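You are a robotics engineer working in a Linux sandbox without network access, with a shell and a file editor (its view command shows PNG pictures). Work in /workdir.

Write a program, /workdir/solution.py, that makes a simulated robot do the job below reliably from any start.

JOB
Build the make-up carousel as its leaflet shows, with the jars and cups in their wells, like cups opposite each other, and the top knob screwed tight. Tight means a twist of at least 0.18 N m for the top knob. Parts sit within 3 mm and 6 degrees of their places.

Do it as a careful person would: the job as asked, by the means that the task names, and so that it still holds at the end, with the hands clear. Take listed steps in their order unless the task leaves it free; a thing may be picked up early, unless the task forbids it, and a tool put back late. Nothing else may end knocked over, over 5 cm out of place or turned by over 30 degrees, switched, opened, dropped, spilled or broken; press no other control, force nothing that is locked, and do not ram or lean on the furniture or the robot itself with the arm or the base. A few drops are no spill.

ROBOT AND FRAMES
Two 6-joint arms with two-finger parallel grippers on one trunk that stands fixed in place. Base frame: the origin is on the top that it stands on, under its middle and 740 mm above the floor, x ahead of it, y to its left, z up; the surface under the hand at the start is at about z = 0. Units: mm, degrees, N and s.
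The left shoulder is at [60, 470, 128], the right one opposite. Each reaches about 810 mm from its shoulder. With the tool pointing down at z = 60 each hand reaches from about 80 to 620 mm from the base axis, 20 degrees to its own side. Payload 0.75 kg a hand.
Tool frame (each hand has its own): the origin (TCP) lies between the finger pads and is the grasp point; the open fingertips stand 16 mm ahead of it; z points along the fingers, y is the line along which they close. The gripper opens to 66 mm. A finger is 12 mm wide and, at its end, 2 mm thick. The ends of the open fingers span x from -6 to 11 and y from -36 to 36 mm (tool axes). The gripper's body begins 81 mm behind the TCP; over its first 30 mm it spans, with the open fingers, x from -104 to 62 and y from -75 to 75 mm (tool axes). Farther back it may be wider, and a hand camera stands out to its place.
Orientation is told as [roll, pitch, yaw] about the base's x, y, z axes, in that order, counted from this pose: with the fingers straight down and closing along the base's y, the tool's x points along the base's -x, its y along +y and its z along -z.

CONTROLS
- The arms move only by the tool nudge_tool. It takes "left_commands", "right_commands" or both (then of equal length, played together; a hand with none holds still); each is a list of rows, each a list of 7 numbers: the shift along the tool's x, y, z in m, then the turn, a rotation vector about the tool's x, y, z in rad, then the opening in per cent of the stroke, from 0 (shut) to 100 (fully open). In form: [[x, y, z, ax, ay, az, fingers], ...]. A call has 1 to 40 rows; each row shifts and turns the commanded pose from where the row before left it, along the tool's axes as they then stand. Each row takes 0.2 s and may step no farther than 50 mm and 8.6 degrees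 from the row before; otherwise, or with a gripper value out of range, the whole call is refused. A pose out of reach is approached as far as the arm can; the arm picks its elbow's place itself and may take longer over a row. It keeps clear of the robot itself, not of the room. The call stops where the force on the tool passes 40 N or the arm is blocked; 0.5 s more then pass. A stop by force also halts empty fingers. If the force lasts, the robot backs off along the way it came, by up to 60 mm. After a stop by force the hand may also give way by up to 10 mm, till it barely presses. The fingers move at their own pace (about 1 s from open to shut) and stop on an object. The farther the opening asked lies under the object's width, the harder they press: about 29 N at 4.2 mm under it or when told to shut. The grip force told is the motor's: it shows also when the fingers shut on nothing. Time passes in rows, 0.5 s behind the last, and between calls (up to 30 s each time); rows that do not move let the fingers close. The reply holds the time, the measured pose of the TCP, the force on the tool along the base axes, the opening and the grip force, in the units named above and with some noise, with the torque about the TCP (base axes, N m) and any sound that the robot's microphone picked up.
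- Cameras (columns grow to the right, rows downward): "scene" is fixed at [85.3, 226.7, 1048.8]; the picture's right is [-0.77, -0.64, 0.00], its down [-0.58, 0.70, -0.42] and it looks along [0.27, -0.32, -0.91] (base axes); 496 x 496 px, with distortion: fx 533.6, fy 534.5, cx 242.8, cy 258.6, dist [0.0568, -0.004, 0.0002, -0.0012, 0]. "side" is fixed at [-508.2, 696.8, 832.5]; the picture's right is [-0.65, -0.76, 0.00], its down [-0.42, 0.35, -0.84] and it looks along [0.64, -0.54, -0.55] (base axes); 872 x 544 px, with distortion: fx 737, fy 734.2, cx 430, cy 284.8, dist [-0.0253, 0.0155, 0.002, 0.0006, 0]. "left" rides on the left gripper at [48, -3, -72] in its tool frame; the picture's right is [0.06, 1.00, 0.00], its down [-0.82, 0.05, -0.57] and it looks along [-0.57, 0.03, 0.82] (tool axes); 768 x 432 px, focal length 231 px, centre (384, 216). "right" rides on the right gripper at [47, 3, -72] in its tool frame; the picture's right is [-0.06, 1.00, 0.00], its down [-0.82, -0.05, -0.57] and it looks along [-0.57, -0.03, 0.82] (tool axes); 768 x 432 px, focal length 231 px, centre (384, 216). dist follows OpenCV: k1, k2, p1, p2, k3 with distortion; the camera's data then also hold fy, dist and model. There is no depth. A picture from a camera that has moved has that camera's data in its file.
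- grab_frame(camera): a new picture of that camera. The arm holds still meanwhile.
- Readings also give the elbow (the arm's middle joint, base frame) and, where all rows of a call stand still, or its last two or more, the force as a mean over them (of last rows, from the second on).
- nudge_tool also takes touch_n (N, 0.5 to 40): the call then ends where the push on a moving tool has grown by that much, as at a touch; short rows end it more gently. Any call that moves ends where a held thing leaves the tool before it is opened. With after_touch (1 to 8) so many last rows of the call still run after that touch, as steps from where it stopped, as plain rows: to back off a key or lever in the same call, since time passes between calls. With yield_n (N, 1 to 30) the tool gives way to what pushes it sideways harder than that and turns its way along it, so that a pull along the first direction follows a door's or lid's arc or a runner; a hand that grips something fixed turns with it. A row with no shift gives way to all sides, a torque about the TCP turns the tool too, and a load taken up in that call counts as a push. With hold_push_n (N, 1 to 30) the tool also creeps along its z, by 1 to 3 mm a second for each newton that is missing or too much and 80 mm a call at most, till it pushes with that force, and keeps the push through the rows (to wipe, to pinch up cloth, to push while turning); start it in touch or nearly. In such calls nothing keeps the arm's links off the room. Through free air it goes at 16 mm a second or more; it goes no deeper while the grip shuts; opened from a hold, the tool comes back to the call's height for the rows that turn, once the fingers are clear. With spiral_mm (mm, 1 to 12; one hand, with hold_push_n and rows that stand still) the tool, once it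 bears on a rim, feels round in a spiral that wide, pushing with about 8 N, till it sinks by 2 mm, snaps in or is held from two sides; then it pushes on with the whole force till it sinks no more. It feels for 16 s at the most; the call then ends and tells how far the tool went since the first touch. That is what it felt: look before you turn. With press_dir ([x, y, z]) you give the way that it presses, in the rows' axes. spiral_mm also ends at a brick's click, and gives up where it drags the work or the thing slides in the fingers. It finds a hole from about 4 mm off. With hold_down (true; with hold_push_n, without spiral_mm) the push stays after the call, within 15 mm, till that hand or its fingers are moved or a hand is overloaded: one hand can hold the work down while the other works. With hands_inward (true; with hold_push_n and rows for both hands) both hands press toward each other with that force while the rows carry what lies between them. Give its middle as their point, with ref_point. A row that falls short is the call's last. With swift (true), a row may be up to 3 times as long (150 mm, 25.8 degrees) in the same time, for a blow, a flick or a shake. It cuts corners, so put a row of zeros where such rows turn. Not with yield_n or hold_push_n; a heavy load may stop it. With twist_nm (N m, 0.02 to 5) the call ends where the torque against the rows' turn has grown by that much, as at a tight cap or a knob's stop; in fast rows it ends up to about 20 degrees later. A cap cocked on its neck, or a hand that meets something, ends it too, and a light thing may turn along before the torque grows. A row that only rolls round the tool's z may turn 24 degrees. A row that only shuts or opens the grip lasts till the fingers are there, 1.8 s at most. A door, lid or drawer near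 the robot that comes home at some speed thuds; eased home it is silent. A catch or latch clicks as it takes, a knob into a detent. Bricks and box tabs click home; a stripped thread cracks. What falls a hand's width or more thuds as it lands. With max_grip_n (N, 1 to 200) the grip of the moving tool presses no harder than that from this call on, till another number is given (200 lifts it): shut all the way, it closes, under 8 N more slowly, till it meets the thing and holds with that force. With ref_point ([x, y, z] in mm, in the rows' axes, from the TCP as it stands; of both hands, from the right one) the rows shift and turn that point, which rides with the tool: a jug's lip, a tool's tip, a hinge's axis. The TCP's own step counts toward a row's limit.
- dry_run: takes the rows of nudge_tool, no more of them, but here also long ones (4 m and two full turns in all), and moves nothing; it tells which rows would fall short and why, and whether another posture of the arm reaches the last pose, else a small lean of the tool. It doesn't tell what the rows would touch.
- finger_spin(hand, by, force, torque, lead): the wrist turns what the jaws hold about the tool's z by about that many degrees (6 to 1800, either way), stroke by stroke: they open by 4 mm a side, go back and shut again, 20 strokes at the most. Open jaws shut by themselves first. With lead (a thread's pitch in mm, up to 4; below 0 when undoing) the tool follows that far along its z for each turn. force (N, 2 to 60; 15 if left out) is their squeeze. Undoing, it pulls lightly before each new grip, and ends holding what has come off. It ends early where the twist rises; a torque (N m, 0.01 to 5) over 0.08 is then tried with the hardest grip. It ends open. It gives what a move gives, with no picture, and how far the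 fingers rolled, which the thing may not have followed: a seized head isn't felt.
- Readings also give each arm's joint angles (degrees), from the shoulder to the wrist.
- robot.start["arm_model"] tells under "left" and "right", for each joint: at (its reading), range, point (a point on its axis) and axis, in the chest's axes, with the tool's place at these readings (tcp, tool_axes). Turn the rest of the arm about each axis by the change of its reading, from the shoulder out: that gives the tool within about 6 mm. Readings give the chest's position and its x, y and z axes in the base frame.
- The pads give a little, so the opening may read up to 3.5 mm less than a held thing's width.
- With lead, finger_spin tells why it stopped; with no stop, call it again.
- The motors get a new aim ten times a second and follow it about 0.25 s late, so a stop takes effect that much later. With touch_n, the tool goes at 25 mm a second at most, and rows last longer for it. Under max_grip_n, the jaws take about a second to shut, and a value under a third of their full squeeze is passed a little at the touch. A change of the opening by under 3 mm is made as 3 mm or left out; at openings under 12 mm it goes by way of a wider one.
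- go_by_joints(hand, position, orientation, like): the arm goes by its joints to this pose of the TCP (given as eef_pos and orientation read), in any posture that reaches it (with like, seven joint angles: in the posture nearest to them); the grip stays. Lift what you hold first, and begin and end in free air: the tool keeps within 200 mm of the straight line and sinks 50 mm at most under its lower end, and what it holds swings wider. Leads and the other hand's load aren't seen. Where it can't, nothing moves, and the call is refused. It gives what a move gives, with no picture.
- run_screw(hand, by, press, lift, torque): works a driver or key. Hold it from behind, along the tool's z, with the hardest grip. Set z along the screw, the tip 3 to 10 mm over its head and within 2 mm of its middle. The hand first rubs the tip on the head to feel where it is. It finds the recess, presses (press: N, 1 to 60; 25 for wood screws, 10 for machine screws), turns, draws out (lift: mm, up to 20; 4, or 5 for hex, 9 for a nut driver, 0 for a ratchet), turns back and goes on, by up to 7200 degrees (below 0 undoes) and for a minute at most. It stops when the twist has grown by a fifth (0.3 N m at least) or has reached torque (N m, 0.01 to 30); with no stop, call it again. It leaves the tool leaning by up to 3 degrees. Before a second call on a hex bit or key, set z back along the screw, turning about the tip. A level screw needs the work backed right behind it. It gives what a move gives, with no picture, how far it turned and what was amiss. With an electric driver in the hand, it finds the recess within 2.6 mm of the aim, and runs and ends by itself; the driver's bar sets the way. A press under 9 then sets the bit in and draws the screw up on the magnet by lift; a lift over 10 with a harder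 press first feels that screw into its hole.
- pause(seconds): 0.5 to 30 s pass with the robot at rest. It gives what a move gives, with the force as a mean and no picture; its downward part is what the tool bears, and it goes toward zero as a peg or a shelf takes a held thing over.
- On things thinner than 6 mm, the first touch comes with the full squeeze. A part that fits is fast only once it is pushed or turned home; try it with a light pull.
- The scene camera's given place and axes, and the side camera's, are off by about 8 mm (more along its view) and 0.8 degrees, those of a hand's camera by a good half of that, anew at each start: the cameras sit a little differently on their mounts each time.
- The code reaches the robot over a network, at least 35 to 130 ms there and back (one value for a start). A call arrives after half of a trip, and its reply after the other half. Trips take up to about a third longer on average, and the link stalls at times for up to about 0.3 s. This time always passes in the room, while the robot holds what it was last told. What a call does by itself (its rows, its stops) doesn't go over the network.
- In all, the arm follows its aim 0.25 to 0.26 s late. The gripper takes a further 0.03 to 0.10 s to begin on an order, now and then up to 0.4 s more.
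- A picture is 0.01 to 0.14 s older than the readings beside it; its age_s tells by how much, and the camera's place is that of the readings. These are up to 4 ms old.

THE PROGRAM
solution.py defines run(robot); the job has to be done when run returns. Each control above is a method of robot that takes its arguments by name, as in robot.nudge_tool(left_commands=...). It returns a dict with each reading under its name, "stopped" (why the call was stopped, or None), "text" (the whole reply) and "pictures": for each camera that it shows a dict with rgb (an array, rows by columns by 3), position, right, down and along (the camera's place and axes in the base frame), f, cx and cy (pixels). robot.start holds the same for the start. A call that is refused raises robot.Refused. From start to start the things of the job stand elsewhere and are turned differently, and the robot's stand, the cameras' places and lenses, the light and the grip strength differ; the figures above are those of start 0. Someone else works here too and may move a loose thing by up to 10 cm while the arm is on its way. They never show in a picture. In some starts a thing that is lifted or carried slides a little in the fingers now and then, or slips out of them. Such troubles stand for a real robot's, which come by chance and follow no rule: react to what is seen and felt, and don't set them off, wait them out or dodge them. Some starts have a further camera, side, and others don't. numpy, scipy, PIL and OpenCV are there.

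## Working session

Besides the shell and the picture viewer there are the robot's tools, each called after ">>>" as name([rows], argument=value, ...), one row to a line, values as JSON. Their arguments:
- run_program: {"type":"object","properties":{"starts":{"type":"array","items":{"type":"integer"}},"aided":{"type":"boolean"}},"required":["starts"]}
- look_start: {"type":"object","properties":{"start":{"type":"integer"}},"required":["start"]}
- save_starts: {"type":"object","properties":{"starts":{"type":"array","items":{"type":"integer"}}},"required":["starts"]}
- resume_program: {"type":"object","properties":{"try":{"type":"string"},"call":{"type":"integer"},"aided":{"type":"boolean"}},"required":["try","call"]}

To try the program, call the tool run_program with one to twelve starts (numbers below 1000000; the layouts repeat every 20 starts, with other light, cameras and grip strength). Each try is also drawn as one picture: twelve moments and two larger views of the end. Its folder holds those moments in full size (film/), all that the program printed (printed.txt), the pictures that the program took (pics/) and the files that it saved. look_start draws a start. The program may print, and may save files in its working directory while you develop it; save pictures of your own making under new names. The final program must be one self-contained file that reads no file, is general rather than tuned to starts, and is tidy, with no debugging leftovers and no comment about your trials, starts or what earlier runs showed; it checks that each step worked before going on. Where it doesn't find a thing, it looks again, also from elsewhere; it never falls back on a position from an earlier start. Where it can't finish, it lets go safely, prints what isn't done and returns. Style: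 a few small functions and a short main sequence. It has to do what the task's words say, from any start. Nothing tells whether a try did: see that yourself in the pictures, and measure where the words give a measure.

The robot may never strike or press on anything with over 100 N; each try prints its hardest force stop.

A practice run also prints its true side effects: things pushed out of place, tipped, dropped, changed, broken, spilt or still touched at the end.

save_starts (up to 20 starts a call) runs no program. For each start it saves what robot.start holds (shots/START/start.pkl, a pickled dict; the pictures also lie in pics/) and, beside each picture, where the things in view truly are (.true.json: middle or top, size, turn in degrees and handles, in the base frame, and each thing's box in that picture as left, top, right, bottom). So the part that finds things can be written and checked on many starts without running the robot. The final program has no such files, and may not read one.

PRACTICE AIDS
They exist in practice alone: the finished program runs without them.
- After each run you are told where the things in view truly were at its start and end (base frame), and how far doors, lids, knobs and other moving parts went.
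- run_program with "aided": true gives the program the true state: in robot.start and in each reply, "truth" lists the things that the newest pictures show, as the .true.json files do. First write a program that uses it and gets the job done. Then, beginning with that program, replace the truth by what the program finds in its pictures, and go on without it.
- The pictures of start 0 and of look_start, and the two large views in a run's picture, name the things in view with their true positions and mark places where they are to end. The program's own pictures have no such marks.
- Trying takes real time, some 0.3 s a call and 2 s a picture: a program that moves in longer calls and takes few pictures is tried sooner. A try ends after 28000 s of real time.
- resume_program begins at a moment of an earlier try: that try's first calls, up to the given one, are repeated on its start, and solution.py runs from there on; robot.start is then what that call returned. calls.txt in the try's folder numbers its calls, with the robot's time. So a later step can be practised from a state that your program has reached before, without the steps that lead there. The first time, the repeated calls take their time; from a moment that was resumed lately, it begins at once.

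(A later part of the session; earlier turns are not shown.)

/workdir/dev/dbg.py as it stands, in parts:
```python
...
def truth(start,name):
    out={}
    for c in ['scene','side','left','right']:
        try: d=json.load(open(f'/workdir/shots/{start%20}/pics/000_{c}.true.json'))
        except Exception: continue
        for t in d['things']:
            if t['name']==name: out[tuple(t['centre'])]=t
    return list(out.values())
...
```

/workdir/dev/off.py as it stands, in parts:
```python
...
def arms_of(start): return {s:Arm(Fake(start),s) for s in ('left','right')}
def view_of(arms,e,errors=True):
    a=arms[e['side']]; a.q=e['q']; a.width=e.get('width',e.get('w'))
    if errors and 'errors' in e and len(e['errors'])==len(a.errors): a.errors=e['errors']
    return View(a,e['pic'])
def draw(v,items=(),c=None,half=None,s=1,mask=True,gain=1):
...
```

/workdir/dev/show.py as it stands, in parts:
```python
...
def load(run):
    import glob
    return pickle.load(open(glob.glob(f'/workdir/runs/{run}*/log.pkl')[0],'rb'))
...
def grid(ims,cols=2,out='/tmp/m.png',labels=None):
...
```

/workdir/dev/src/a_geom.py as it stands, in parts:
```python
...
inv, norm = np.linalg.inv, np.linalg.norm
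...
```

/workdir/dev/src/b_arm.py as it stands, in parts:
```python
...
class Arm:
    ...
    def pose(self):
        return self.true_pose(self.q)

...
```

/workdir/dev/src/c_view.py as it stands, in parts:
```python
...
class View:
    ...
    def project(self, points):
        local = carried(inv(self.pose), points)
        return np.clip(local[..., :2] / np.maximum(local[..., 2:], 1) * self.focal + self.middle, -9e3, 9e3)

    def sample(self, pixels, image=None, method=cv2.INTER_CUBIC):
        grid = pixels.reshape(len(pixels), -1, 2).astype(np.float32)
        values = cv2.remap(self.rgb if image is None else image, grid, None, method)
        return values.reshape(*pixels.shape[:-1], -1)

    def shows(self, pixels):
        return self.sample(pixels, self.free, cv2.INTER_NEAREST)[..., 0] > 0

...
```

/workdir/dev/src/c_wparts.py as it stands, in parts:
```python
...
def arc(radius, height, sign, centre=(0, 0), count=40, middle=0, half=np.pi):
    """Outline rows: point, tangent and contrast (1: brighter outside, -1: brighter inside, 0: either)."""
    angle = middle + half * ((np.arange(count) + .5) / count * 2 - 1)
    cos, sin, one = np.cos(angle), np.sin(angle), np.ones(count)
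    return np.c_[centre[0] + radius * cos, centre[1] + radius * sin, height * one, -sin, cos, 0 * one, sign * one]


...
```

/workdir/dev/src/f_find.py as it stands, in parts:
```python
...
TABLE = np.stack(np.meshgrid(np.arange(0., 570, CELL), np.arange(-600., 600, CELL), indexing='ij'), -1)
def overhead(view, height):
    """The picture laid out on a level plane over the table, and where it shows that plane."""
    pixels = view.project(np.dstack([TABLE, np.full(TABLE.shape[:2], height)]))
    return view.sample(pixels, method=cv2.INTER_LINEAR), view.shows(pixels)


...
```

>>> run_program(starts=[0,2,6,7,13,16,18])

```text
start 0: the program ran to its end; ended at 129 s after 56 calls; force stops 0; side effects: none; picture: runs/022_start0/film.png
truly, at the start (base frame, mm): carousel foot middle [415.0, -115.0, 91.0], turned -16.0 degrees; bearing ring middle [364.0, 297.0, 13.0], turned -159.0 degrees; spacer sleeve middle [482.0, 331.0, 16.0], turned 93.0 degrees; collar middle [272.0, -23.0, 13.0], turned -90.0 degrees; large tier middle [425.0, 140.0, 39.0], turned -90.0 degrees; small tier middle [440.0, -285.0, 29.0], turned -90.0 degrees; divider middle [365.0, -435.0, 31.0], turned -90.0 degrees; powder jar middle [294.0, 40.0, 23.0], turned 21.0 degrees; tall cup middle [290.0, -215.0, 27.0], turned -90.0 degrees; divider middle [410.0, -435.0, 31.0], turned -90.0 degrees; powder jar middle [280.0, 110.0, 23.0], turned -90.0 degrees; low cup middle [283.0, -78.0, 21.0], turned -113.0 degrees; divider middle [455.0, -435.0, 31.0], turned -90.0 degrees; powder jar middle [361.0, 13.0, 23.0], turned -52.0 degrees; tall cup middle [233.0, -485.0, 24.0], turned -35.0 degrees; divider middle [500.0, -435.0, 31.0], turned -90.0 degrees
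truly, at the end (base frame, mm): carousel foot middle [415.0, -115.0, 91.0], turned -16.0 degrees; bearing ring middle [364.0, 297.0, 13.0], turned -159.0 degrees; spacer sleeve middle [482.0, 331.0, 16.0], turned 93.0 degrees; collar middle [272.0, -23.0, 13.0], turned -90.0 degrees; large tier middle [425.0, 140.0, 39.0], turned -90.0 degrees; small tier middle [440.0, -285.0, 29.0], turned -90.0 degrees; divider middle [365.0, -435.0, 31.0], turned -90.0 degrees; powder jar middle [294.0, 40.0, 23.0], turned 21.0 degrees; tall cup middle [290.0, -215.0, 27.0], turned -90.0 degrees; divider middle [410.0, -435.0, 31.0], turned -90.0 degrees; powder jar middle [280.0, 110.0, 23.0], turned -90.0 degrees; low cup middle [283.0, -78.0, 21.0], turned -113.0 degrees; divider middle [455.0, -435.0, 31.0], turned -90.0 degrees; powder jar middle [361.0, 13.0, 23.0], turned -52.0 degrees; tall cup middle [233.0, -485.0, 24.0], turned -35.0 degrees; divider middle [500.0, -435.0, 31.0], turned -90.0 degrees
lLlLlLlSlLlLlLlLlLlLlLrSrSrSrSrSrSrSrSrSrSrS rms [0.71 0.43 0.46] [425.57 134.13] [ 434.86 -289.86]

start 2: the program ran to its end; ended at 134 s after 56 calls; force stops 0; side effects: none; picture: runs/022_start2/film.png
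truly, at the start (base frame, mm): carousel foot middle [412.0, 37.0, 91.0], turned -179.0 degrees; bearing ring middle [179.0, 251.0, 5.0], turned -167.0 degrees; spacer sleeve middle [440.0, 419.0, 16.0], turned -111.0 degrees; collar middle [272.0, 105.0, 13.0], turned 170.0 degrees; large tier middle [425.0, 240.0, 39.0], turned -90.0 degrees; small tier middle [440.0, -185.0, 29.0], turned -90.0 degrees; divider middle [365.0, -335.0, 31.0], turned -90.0 degrees; powder jar middle [302.0, -64.0, 23.0], turned -102.0 degrees; tall cup middle [372.0, -79.0, 27.0], turned 154.0 degrees; divider middle [410.0, -335.0, 31.0], turned -90.0 degrees; powder jar middle [279.0, 185.0, 23.0], turned -139.0 degrees; low cup middle [333.0, -184.0, 21.0], turned -106.0 degrees; divider middle [455.0, -335.0, 31.0], turned -90.0 degrees; powder jar middle [280.0, 275.0, 23.0], turned -90.0 degrees; tall cup middle [256.0, -313.0, 27.0], turned -180.0 degrees; divider middle [500.0, -335.0, 31.0], turned -90.0 degrees
truly, at the end (base frame, mm): carousel foot middle [412.0, 37.0, 91.0], turned -179.0 degrees; bearing ring middle [179.0, 251.0, 5.0], turned -167.0 degrees; spacer sleeve middle [440.0, 419.0, 16.0], turned -111.0 degrees; collar middle [272.0, 105.0, 13.0], turned 170.0 degrees; large tier middle [425.0, 240.0, 39.0], turned -90.0 degrees; small tier middle [440.0, -185.0, 29.0], turned -90.0 degrees; divider middle [365.0, -335.0, 31.0], turned -90.0 degrees; powder jar middle [302.0, -64.0, 23.0], turned -102.0 degrees; tall cup middle [372.0, -79.0, 27.0], turned 154.0 degrees; divider middle [410.0, -335.0, 31.0], turned -90.0 degrees; powder jar middle [279.0, 185.0, 23.0], turned -139.0 degrees; low cup middle [333.0, -184.0, 21.0], turned -106.0 degrees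; divider middle [455.0, -335.0, 31.0], turned -90.0 degrees; powder jar middle [280.0, 275.0, 23.0], turned -90.0 degrees; tall cup middle [256.0, -313.0, 27.0], turned -180.0 degrees; divider middle [500.0, -335.0, 31.0], turned -90.0 degrees
lLlLlSlLlLlLlLlLlLlLlLrSrSrLrSrSrSrSrSrSrSrSrS rms [0.55 0.35 0.46] [424.48 243.52] [ 442.81 -180.27]

start 6: the program ran to its end; ended at 135 s after 56 calls; force stops 0; side effects: none; picture: runs/022_start6/film.png
truly, at the start (base frame, mm): carousel foot middle [429.0, 36.0, 91.0], turned 161.0 degrees; bearing ring middle [179.0, 291.0, 5.0], turned -30.0 degrees; spacer sleeve middle [471.0, 404.0, 16.0], turned 115.0 degrees; collar middle [275.0, 93.0, 13.0], turned 138.0 degrees; large tier middle [425.0, 240.0, 39.0], turned -90.0 degrees; small tier middle [440.0, -185.0, 29.0], turned -90.0 degrees; divider middle [365.0, -335.0, 31.0], turned -90.0 degrees; powder jar middle [280.0, 145.0, 23.0], turned -90.0 degrees; tall cup middle [290.0, -115.0, 27.0], turned -90.0 degrees; divider middle [410.0, -335.0, 31.0], turned -90.0 degrees; powder jar middle [271.0, 206.0, 23.0], turned 85.0 degrees; low cup middle [321.0, -191.0, 21.0], turned -38.0 degrees; divider middle [455.0, -335.0, 31.0], turned -90.0 degrees; powder jar middle [280.0, 275.0, 23.0], turned -90.0 degrees; tall cup middle [234.0, -268.0, 24.0], turned 118.0 degrees; divider middle [500.0, -335.0, 31.0], turned -90.0 degrees
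truly, at the end (base frame, mm): carousel foot middle [429.0, 36.0, 91.0], turned 161.0 degrees; bearing ring middle [179.0, 291.0, 5.0], turned -30.0 degrees; spacer sleeve middle [471.0, 404.0, 16.0], turned 115.0 degrees; collar middle [275.0, 93.0, 13.0], turned 138.0 degrees; large tier middle [425.0, 240.0, 39.0], turned -90.0 degrees; small tier middle [440.0, -185.0, 29.0], turned -90.0 degrees; divider middle [365.0, -335.0, 31.0], turned -90.0 degrees; powder jar middle [280.0, 145.0, 23.0], turned -90.0 degrees; tall cup middle [290.0, -115.0, 27.0], turned -90.0 degrees; divider middle [410.0, -335.0, 31.0], turned -90.0 degrees; powder jar middle [271.0, 206.0, 23.0], turned 85.0 degrees; low cup middle [321.0, -191.0, 21.0], turned -38.0 degrees; divider middle [455.0, -335.0, 31.0], turned -90.0 degrees; powder jar middle [280.0, 275.0, 23.0], turned -90.0 degrees; tall cup middle [234.0, -268.0, 24.0], turned 118.0 degrees; divider middle [500.0, -335.0, 31.0], turned -90.0 degrees
lLlLlSlLlLlLlLlLlLlLlLlLrSrSrSrSrSrSrSrSrLrSrS rms [0.2  0.22 0.23] [427.39 239.77] [ 441.3  -184.79]

start 7: the program ran to its end; ended at 137 s after 56 calls; force stops 0; side effects: none; picture: runs/022_start7/film.png
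truly, at the start (base frame, mm): carousel foot middle [418.0, 33.0, 91.0], turned -165.0 degrees; bearing ring middle [359.0, 388.0, 13.0], turned -109.0 degrees; spacer sleeve middle [423.0, 421.0, 16.0], turned -46.0 degrees; collar middle [282.0, 44.0, 13.0], turned 157.0 degrees; large tier middle [425.0, 240.0, 39.0], turned -90.0 degrees; small tier middle [440.0, -185.0, 29.0], turned -90.0 degrees; divider middle [365.0, -335.0, 31.0], turned -90.0 degrees; powder jar middle [280.0, 145.0, 23.0], turned -90.0 degrees; tall cup middle [332.0, -123.0, 27.0], turned -125.0 degrees; divider middle [410.0, -335.0, 31.0], turned -90.0 degrees; powder jar middle [280.0, 210.0, 23.0], turned -90.0 degrees; low cup middle [290.0, -183.0, 21.0], turned -90.0 degrees; divider middle [455.0, -335.0, 31.0], turned -90.0 degrees; powder jar middle [280.0, 275.0, 23.0], turned -90.0 degrees; tall cup middle [210.0, -334.0, 17.0], turned -97.0 degrees; divider middle [500.0, -335.0, 31.0], turned -90.0 degrees
truly, at the end (base frame, mm): carousel foot middle [418.0, 33.0, 91.0], turned -165.0 degrees; bearing ring middle [359.0, 388.0, 13.0], turned -109.0 degrees; spacer sleeve middle [423.0, 421.0, 16.0], turned -46.0 degrees; collar middle [282.0, 44.0, 13.0], turned 157.0 degrees; large tier middle [425.0, 240.0, 39.0], turned -90.0 degrees; small tier middle [440.0, -185.0, 29.0], turned -90.0 degrees; divider middle [365.0, -335.0, 31.0], turned -90.0 degrees; powder jar middle [280.0, 145.0, 23.0], turned -90.0 degrees; tall cup middle [332.0, -123.0, 27.0], turned -125.0 degrees; divider middle [410.0, -335.0, 31.0], turned -90.0 degrees; powder jar middle [280.0, 210.0, 23.0], turned -90.0 degrees; low cup middle [290.0, -183.0, 21.0], turned -90.0 degrees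; divider middle [455.0, -335.0, 31.0], turned -90.0 degrees; powder jar middle [280.0, 275.0, 23.0], turned -90.0 degrees; tall cup middle [210.0, -334.0, 17.0], turned -97.0 degrees; divider middle [500.0, -335.0, 31.0], turned -90.0 degrees
lLlLlSlLlLlLlLlLlLlLlLlLrSrSrSrSrSrSrSrSrSrSrS rms [0.19 0.31 0.39] [427.45 235.22] [ 438.8  -189.31]

start 13: the program ran to its end; ended at 137 s after 56 calls; force stops 0; side effects: none; picture: runs/022_start13/film.png
truly, at the start (base frame, mm): carousel foot middle [390.0, 15.0, 91.0], turned -90.0 degrees; bearing ring middle [380.0, 387.0, 13.0], turned 110.0 degrees; spacer sleeve middle [440.0, 390.0, 16.0], turned -90.0 degrees; collar middle [282.0, 15.0, 13.0], turned 60.0 degrees; large tier middle [425.0, 240.0, 39.0], turned -90.0 degrees; small tier middle [418.0, -184.0, 29.0], turned -150.0 degrees; divider middle [365.0, -335.0, 31.0], turned -90.0 degrees; powder jar middle [280.0, 145.0, 23.0], turned -90.0 degrees; tall cup middle [290.0, -115.0, 27.0], turned -90.0 degrees; divider middle [410.0, -335.0, 31.0], turned -90.0 degrees; powder jar middle [280.0, 210.0, 23.0], turned -90.0 degrees; low cup middle [277.0, -197.0, 21.0], turned 136.0 degrees; divider middle [455.0, -335.0, 31.0], turned -90.0 degrees; powder jar middle [296.0, 264.0, 23.0], turned -162.0 degrees; tall cup middle [230.0, -362.0, 23.0], turned -100.0 degrees; divider middle [500.0, -335.0, 31.0], turned -90.0 degrees
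truly, at the end (base frame, mm): carousel foot middle [390.0, 15.0, 91.0], turned -90.0 degrees; bearing ring middle [380.0, 387.0, 13.0], turned 110.0 degrees; spacer sleeve middle [440.0, 390.0, 16.0], turned -90.0 degrees; collar middle [282.0, 15.0, 13.0], turned 60.0 degrees; large tier middle [425.0, 240.0, 39.0], turned -90.0 degrees; small tier middle [418.0, -184.0, 29.0], turned -150.0 degrees; divider middle [365.0, -335.0, 31.0], turned -90.0 degrees; powder jar middle [280.0, 145.0, 23.0], turned -90.0 degrees; tall cup middle [290.0, -115.0, 27.0], turned -90.0 degrees; divider middle [410.0, -335.0, 31.0], turned -90.0 degrees; powder jar middle [280.0, 210.0, 23.0], turned -90.0 degrees; low cup middle [277.0, -197.0, 21.0], turned 136.0 degrees; divider middle [455.0, -335.0, 31.0], turned -90.0 degrees; powder jar middle [296.0, 264.0, 23.0], turned -162.0 degrees; tall cup middle [230.0, -362.0, 23.0], turned -100.0 degrees; divider middle [500.0, -335.0, 31.0], turned -90.0 degrees
lLlLlSlLlLlLlLlLlLlLlLlLrSrSrSrSrSrSrSrSrSrLrSrS rms [0.26 0.52 0.29] [425.23 237.84] [ 418.42 -185.39]

start 16: the program ran to its end; ended at 135 s after 56 calls; force stops 0; side effects: none; picture: runs/022_start16/film.png
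truly, at the start (base frame, mm): carousel foot middle [400.0, -9.0, 91.0], turned -6.0 degrees; bearing ring middle [357.0, 411.0, 13.0], turned -139.0 degrees; spacer sleeve middle [482.0, 400.0, 16.0], turned 172.0 degrees; collar middle [342.0, 98.0, 13.0], turned -57.0 degrees; large tier middle [425.0, 240.0, 39.0], turned -90.0 degrees; small tier middle [440.0, -185.0, 29.0], turned -90.0 degrees; divider middle [365.0, -335.0, 31.0], turned -90.0 degrees; powder jar middle [280.0, 145.0, 23.0], turned -90.0 degrees; tall cup middle [332.0, -124.0, 27.0], turned 92.0 degrees; divider middle [410.0, -335.0, 31.0], turned -90.0 degrees; powder jar middle [280.0, 210.0, 23.0], turned -90.0 degrees; low cup middle [270.0, -126.0, 21.0], turned -84.0 degrees; divider middle [455.0, -335.0, 31.0], turned -90.0 degrees; powder jar middle [280.0, 275.0, 23.0], turned -90.0 degrees; tall cup middle [168.0, -278.0, 19.0], turned -169.0 degrees; divider middle [500.0, -335.0, 31.0], turned -90.0 degrees
truly, at the end (base frame, mm): carousel foot middle [400.0, -9.0, 91.0], turned -6.0 degrees; bearing ring middle [357.0, 411.0, 13.0], turned -139.0 degrees; spacer sleeve middle [482.0, 400.0, 16.0], turned 172.0 degrees; collar middle [342.0, 98.0, 13.0], turned -57.0 degrees; large tier middle [425.0, 240.0, 39.0], turned -90.0 degrees; small tier middle [440.0, -185.0, 29.0], turned -90.0 degrees; divider middle [365.0, -335.0, 31.0], turned -90.0 degrees; powder jar middle [280.0, 145.0, 23.0], turned -90.0 degrees; tall cup middle [332.0, -124.0, 27.0], turned 92.0 degrees; divider middle [410.0, -335.0, 31.0], turned -90.0 degrees; powder jar middle [280.0, 210.0, 23.0], turned -90.0 degrees; low cup middle [270.0, -126.0, 21.0], turned -84.0 degrees; divider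 middle [455.0, -335.0, 31.0], turned -90.0 degrees; powder jar middle [280.0, 275.0, 23.0], turned -90.0 degrees; tall cup middle [168.0, -278.0, 19.0], turned -169.0 degrees; divider middle [500.0, -335.0, 31.0], turned -90.0 degrees
lLlLlSlLlLlLlLlLlLlLlLlLrSrSrSrSrSrSrSrSrLrSrLrSrS rms [0.44 0.31 0.22] [423.58 238.78] [ 437.48 -185.52]

start 18: the program ran to its end; ended at 136 s after 56 calls; force stops 0; side effects: none; picture: runs/022_start18/film.png
truly, at the start (base frame, mm): carousel foot middle [390.0, 15.0, 91.0], turned -90.0 degrees; bearing ring middle [377.0, 419.0, 13.0], turned -80.0 degrees; spacer sleeve middle [480.0, 409.0, 16.0], turned 144.0 degrees; collar middle [291.0, 99.0, 13.0], turned -24.0 degrees; large tier middle [425.0, 240.0, 39.0], turned -90.0 degrees; small tier middle [440.0, -185.0, 29.0], turned -90.0 degrees; divider middle [365.0, -335.0, 31.0], turned -90.0 degrees; powder jar middle [278.0, 2.0, 23.0], turned -14.0 degrees; tall cup middle [290.0, -115.0, 27.0], turned -90.0 degrees; divider middle [410.0, -335.0, 31.0], turned -90.0 degrees; powder jar middle [280.0, 210.0, 23.0], turned -90.0 degrees; low cup middle [335.0, -254.0, 21.0], turned -20.0 degrees; divider middle [455.0, -335.0, 31.0], turned -90.0 degrees; powder jar middle [280.0, 275.0, 23.0], turned -90.0 degrees; tall cup middle [159.0, -259.0, 19.0], turned -104.0 degrees; divider middle [500.0, -335.0, 31.0], turned -90.0 degrees
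truly, at the end (base frame, mm): carousel foot middle [390.0, 15.0, 91.0], turned -90.0 degrees; bearing ring middle [377.0, 419.0, 13.0], turned -80.0 degrees; spacer sleeve middle [480.0, 409.0, 16.0], turned 144.0 degrees; collar middle [291.0, 99.0, 13.0], turned -24.0 degrees; large tier middle [425.0, 240.0, 39.0], turned -90.0 degrees; small tier middle [440.0, -185.0, 29.0], turned -90.0 degrees; divider middle [365.0, -335.0, 31.0], turned -90.0 degrees; powder jar middle [278.0, 2.0, 23.0], turned -14.0 degrees; tall cup middle [290.0, -115.0, 27.0], turned -90.0 degrees; divider middle [410.0, -335.0, 31.0], turned -90.0 degrees; powder jar middle [280.0, 210.0, 23.0], turned -90.0 degrees; low cup middle [335.0, -254.0, 21.0], turned -20.0 degrees; divider middle [455.0, -335.0, 31.0], turned -90.0 degrees; powder jar middle [280.0, 275.0, 23.0], turned -90.0 degrees; tall cup middle [159.0, -259.0, 19.0], turned -104.0 degrees; divider middle [500.0, -335.0, 31.0], turned -90.0 degrees
lLlLlSlLlLlLlLlLlSlLlLlLlLrSrLrSrSrSrSrSrSrLrSrSrS rms [0.33 0.53 0.27] [424.61 239.64] [ 439.86 -184.58]
```

```bash
cd /workdir/dev; cat > sv.py <<'E'
from off import *
RUNS={5:'021',**{s:'022' for s in (0,2,6,7,13,16,18)}}
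def sviews(s):
    D=load(f'{RUNS[s]}_start{s}'); A=arms_of(D['start'])
    return [view_of(A,e) for e in D['log'] if e['kind']=='pic' and e['tag'] in ('survey','cal')]
E
python3 -c "
from sv import *
ims=[]
for s,pts in ((0,[(364,292,13),(361,8,23),(333,-275,20),(230,-490,24)]),(16,[(357,411,13),(280,210,23),(342,98,13),(400,-335,31)]),(18,[(377,419,13),(278,2,23),(291,99,13),(480,409,16)]),(5,[(170,192,5),(280,110,23),(272,-23,13),(299,-84,21)]),(2,[(215,387,16),(302,-64,23),(290,23,20),(372,-79,27)])):
    V=sviews(s)
    for p in pts:
        p=np.array(p,float); W=[v for v in V if v.shows(v.project(p[None]+[[0,0,0],[15,0,0],[-15,0,0],[0,15,0],[0,-15,0]])).all()]
        W.sort(key=lambda v:norm(v.pose[:3,3]-p)); W=(W[:8:2]+W)[:4]
        ims+=[draw(v,c=p,half=28,s=2,mask=False) for v in W]
grid(ims,16)"
```

```text
(no output)
```

View /tmp/m.png

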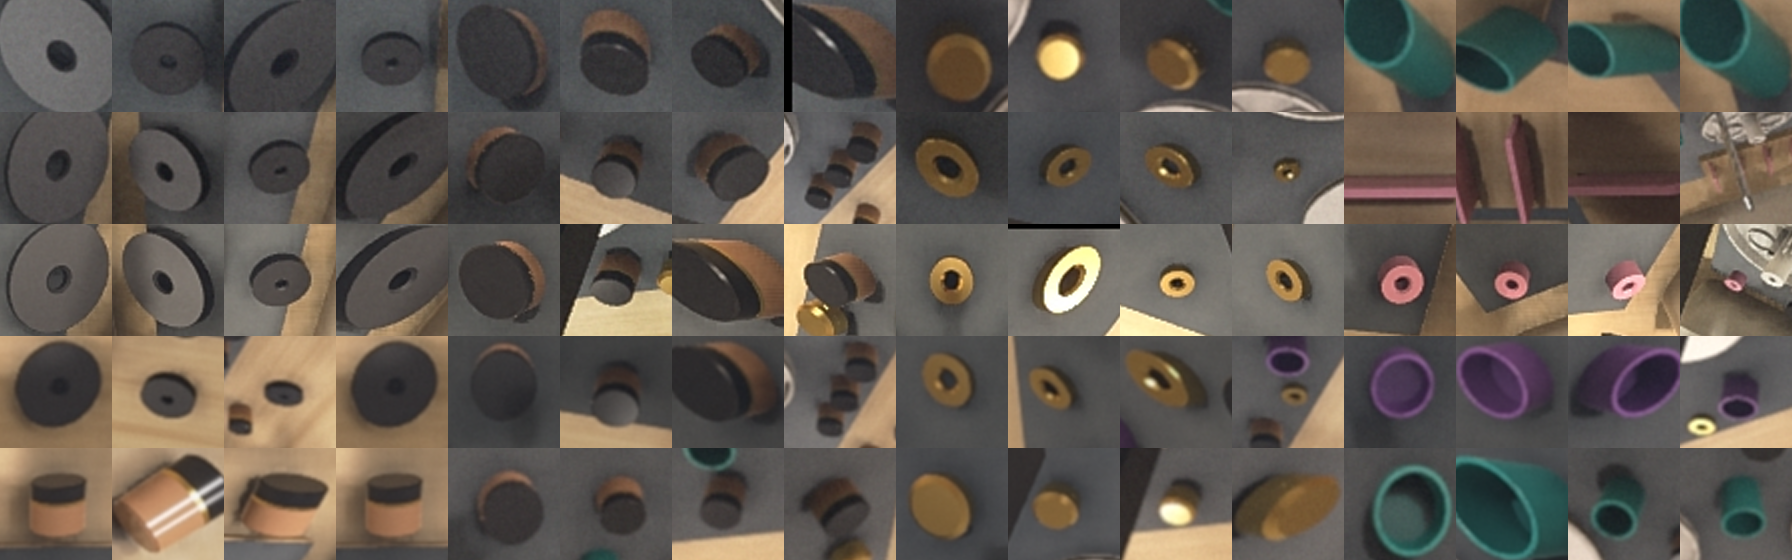

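```bash
cd /workdir/dev; cat > t14.py <<'E'
from sv import *
import warnings; warnings.simplefilter('ignore')
def maps(V,z):
    L=[]
    for v in V:
        rgb,sh=overhead(v,z); d=np.dstack([TABLE,TABLE[...,0]*0+z])-v.pose[:3,3]; sh&=(-d[...,2]/norm(d,axis=2)>.55)
        bg=cv2.medianBlur(np.uint8(np.clip(rgb,0,255)),25)
        lg=np.log(rgb.clip(0)+10); o=norm(lg-np.log(bg+10.),axis=2)
        L.append(np.where(sh[...,None],np.dstack([o,lg[...,0]-lg[...,1],lg[...,2]-lg[...,1],lg[...,1]]),np.nan))
    return np.nanmedian(L,0),np.isfinite(L).sum(0)[...,0]
ims=[]
for s in (0,16,18,5):
    V=sviews(s); t=time.time(); M,n=maps(V,13); M2,_=maps(V,45); print(time.time()-t)
    f=lambda a:np.uint8(np.clip(np.nan_to_num(a),0,1)*255)[::-1,::-1]
    ims+=[f(M[...,0]),np.dstack([f(.5+M[...,1]),f(M[...,3]/3-.9),f(.5+M[...,2])]),np.dstack([f(.5+M2[...,1]),f(M2[...,3]/3-.9),f(.5+M2[...,2])]),f(n/12)]
grid(ims,4)
E
python3 t14.py
```

```text
1.344719409942627
1.1627311706542969
1.2533018589019775
1.2254674434661865
```

View /tmp/m.png

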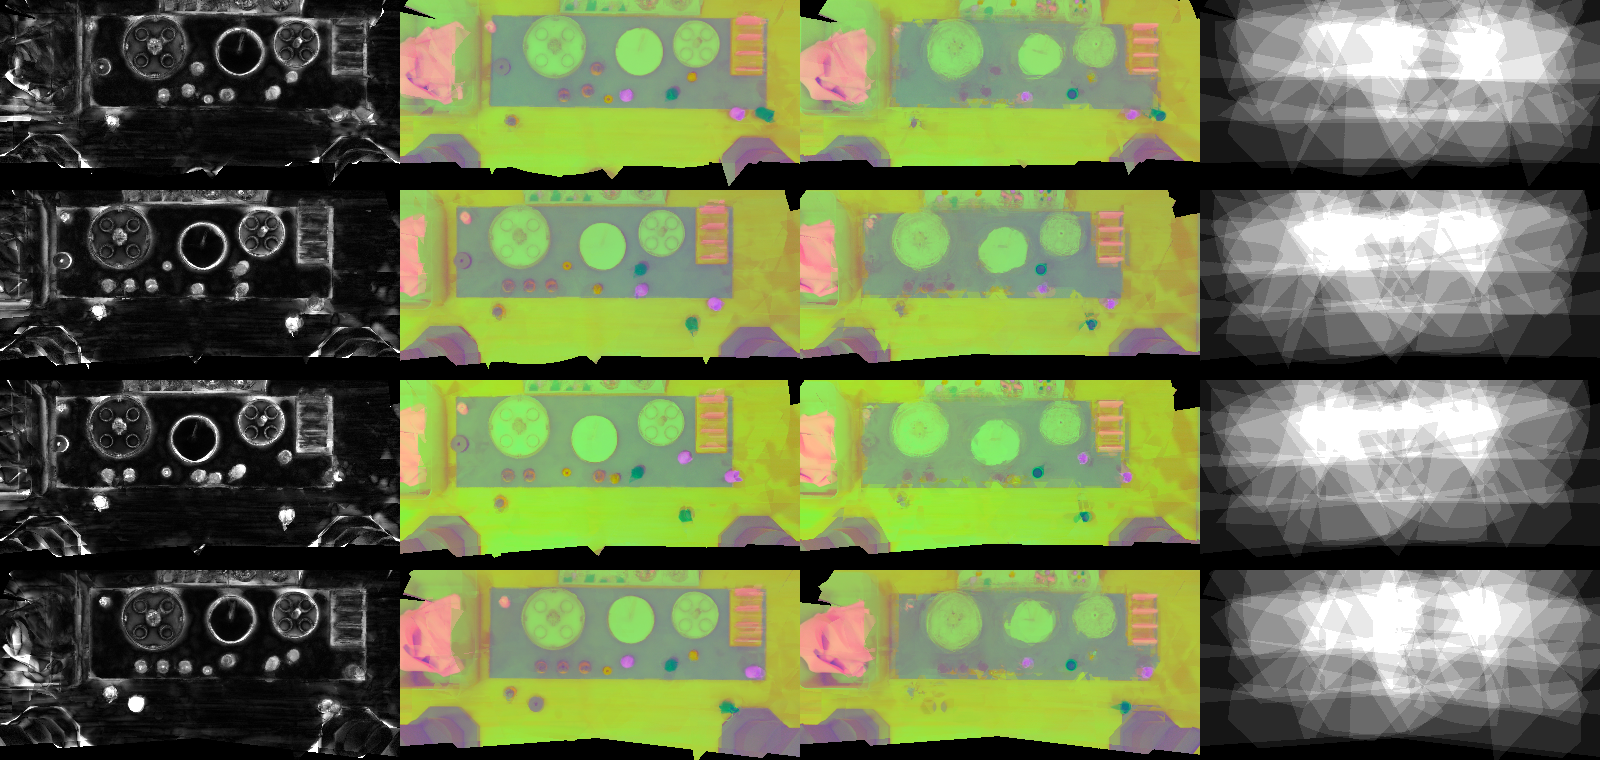

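```bash
cd /workdir/dev; cat > t15.py <<'E'
from sv import *
import warnings; warnings.simplefilter('ignore')
def tint(rgb):
    lg=np.log(rgb.clip(0)+5); return lg[...,::2]-lg[...,1:2]
K={0:(333,-275),2:(290,23),5:None}
for s in RUNS:
    V=sviews(s); W={}
    for side in ('left','right'):
        t=truth(s,'large tier' if side=='left' else 'small tier')[0]['centre']; P=arc(45,12,0,t[:2],60)[:,:3]
        W[side]=np.median([np.median(tint(v.sample(v.project(P))[v.shows(v.project(P))]),0) for v in V if v.arm.side==side and v.shows(v.project(P)).mean()>.5],0)
    L=[]
    for v in V:
        rgb,sh=overhead(v,13); d=np.dstack([TABLE,TABLE[...,0]*0+13])-v.pose[:3,3]; sh&=(-d[...,2]/norm(d,axis=2)>.55)
        L.append(np.where(sh[...,None],tint(rgb)-W[v.arm.side],np.nan))
    M=np.nanmedian(L,0); at=lambda c,r:np.nanmedian(M[norm(TABLE-c[:2],axis=2)<r],0)
    o=[s,'W',W['left'],W['right'],'mat',at(np.array([330,0]),60),'wood',at(np.array([150,0]),60)]
    for n in ('bearing ring','spacer sleeve','collar','powder jar','tall cup','low cup','divider'):
        o+=[n.split()[0][:4],at(np.array(truth(s,n)[0]['centre']),4 if n=='divider' else 17 if 'ring' in n else 11)]
    print(*[' '.join('%d'%round(y*100) for y in x) if isinstance(x,np.ndarray) else x for x in o],sep=' ')
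E
python3 t15.py
```

```text
5 W 9 -11 8 -9 mat -8 9 wood 10 -19 bear -4 11 spac 35 15 coll 12 -26 powd 4 4 tall -53 7 low 20 45 divi 17 -4
0 W 5 -7 9 -7 mat -7 9 wood 10 -19 bear -3 9 spac 33 13 coll 14 -33 powd 2 7 tall -50 4 low 25 47 divi 26 2
2 W 6 -5 9 -9 mat -6 7 wood 9 -21 bear -1 7 spac 34 13 coll 15 -38 powd 6 2 tall -57 3 low 22 45 divi 16 -17
6 W 0 -5 6 -7 mat -6 7 wood 10 -21 bear -2 7 spac 35 14 coll 16 -37 powd -1 7 tall -54 3 low 22 43 divi 26 -4
7 W 6 -7 3 -4 mat -5 6 wood 8 -21 bear 0 6 spac 35 12 coll 16 -40 powd 1 4 tall -58 1 low 25 44 divi 33 -2
13 W 2 -2 3 0 mat -1 1 wood 9 -20 bear -2 7 spac 35 14 coll 16 -37 powd 0 5 tall -58 2 low 24 46 divi 26 -6
16 W 7 -7 6 -5 mat -5 6 wood 11 -20 bear -2 7 spac 35 14 coll 14 -36 powd -1 6 tall -51 3 low 19 40 divi 28 2
18 W 6 -10 3 -8 mat -2 2 wood 7 -22 bear 0 5 spac 37 11 coll 18 -41 powd 8 -3 tall -58 0 low 29 49 divi 25 -3
```

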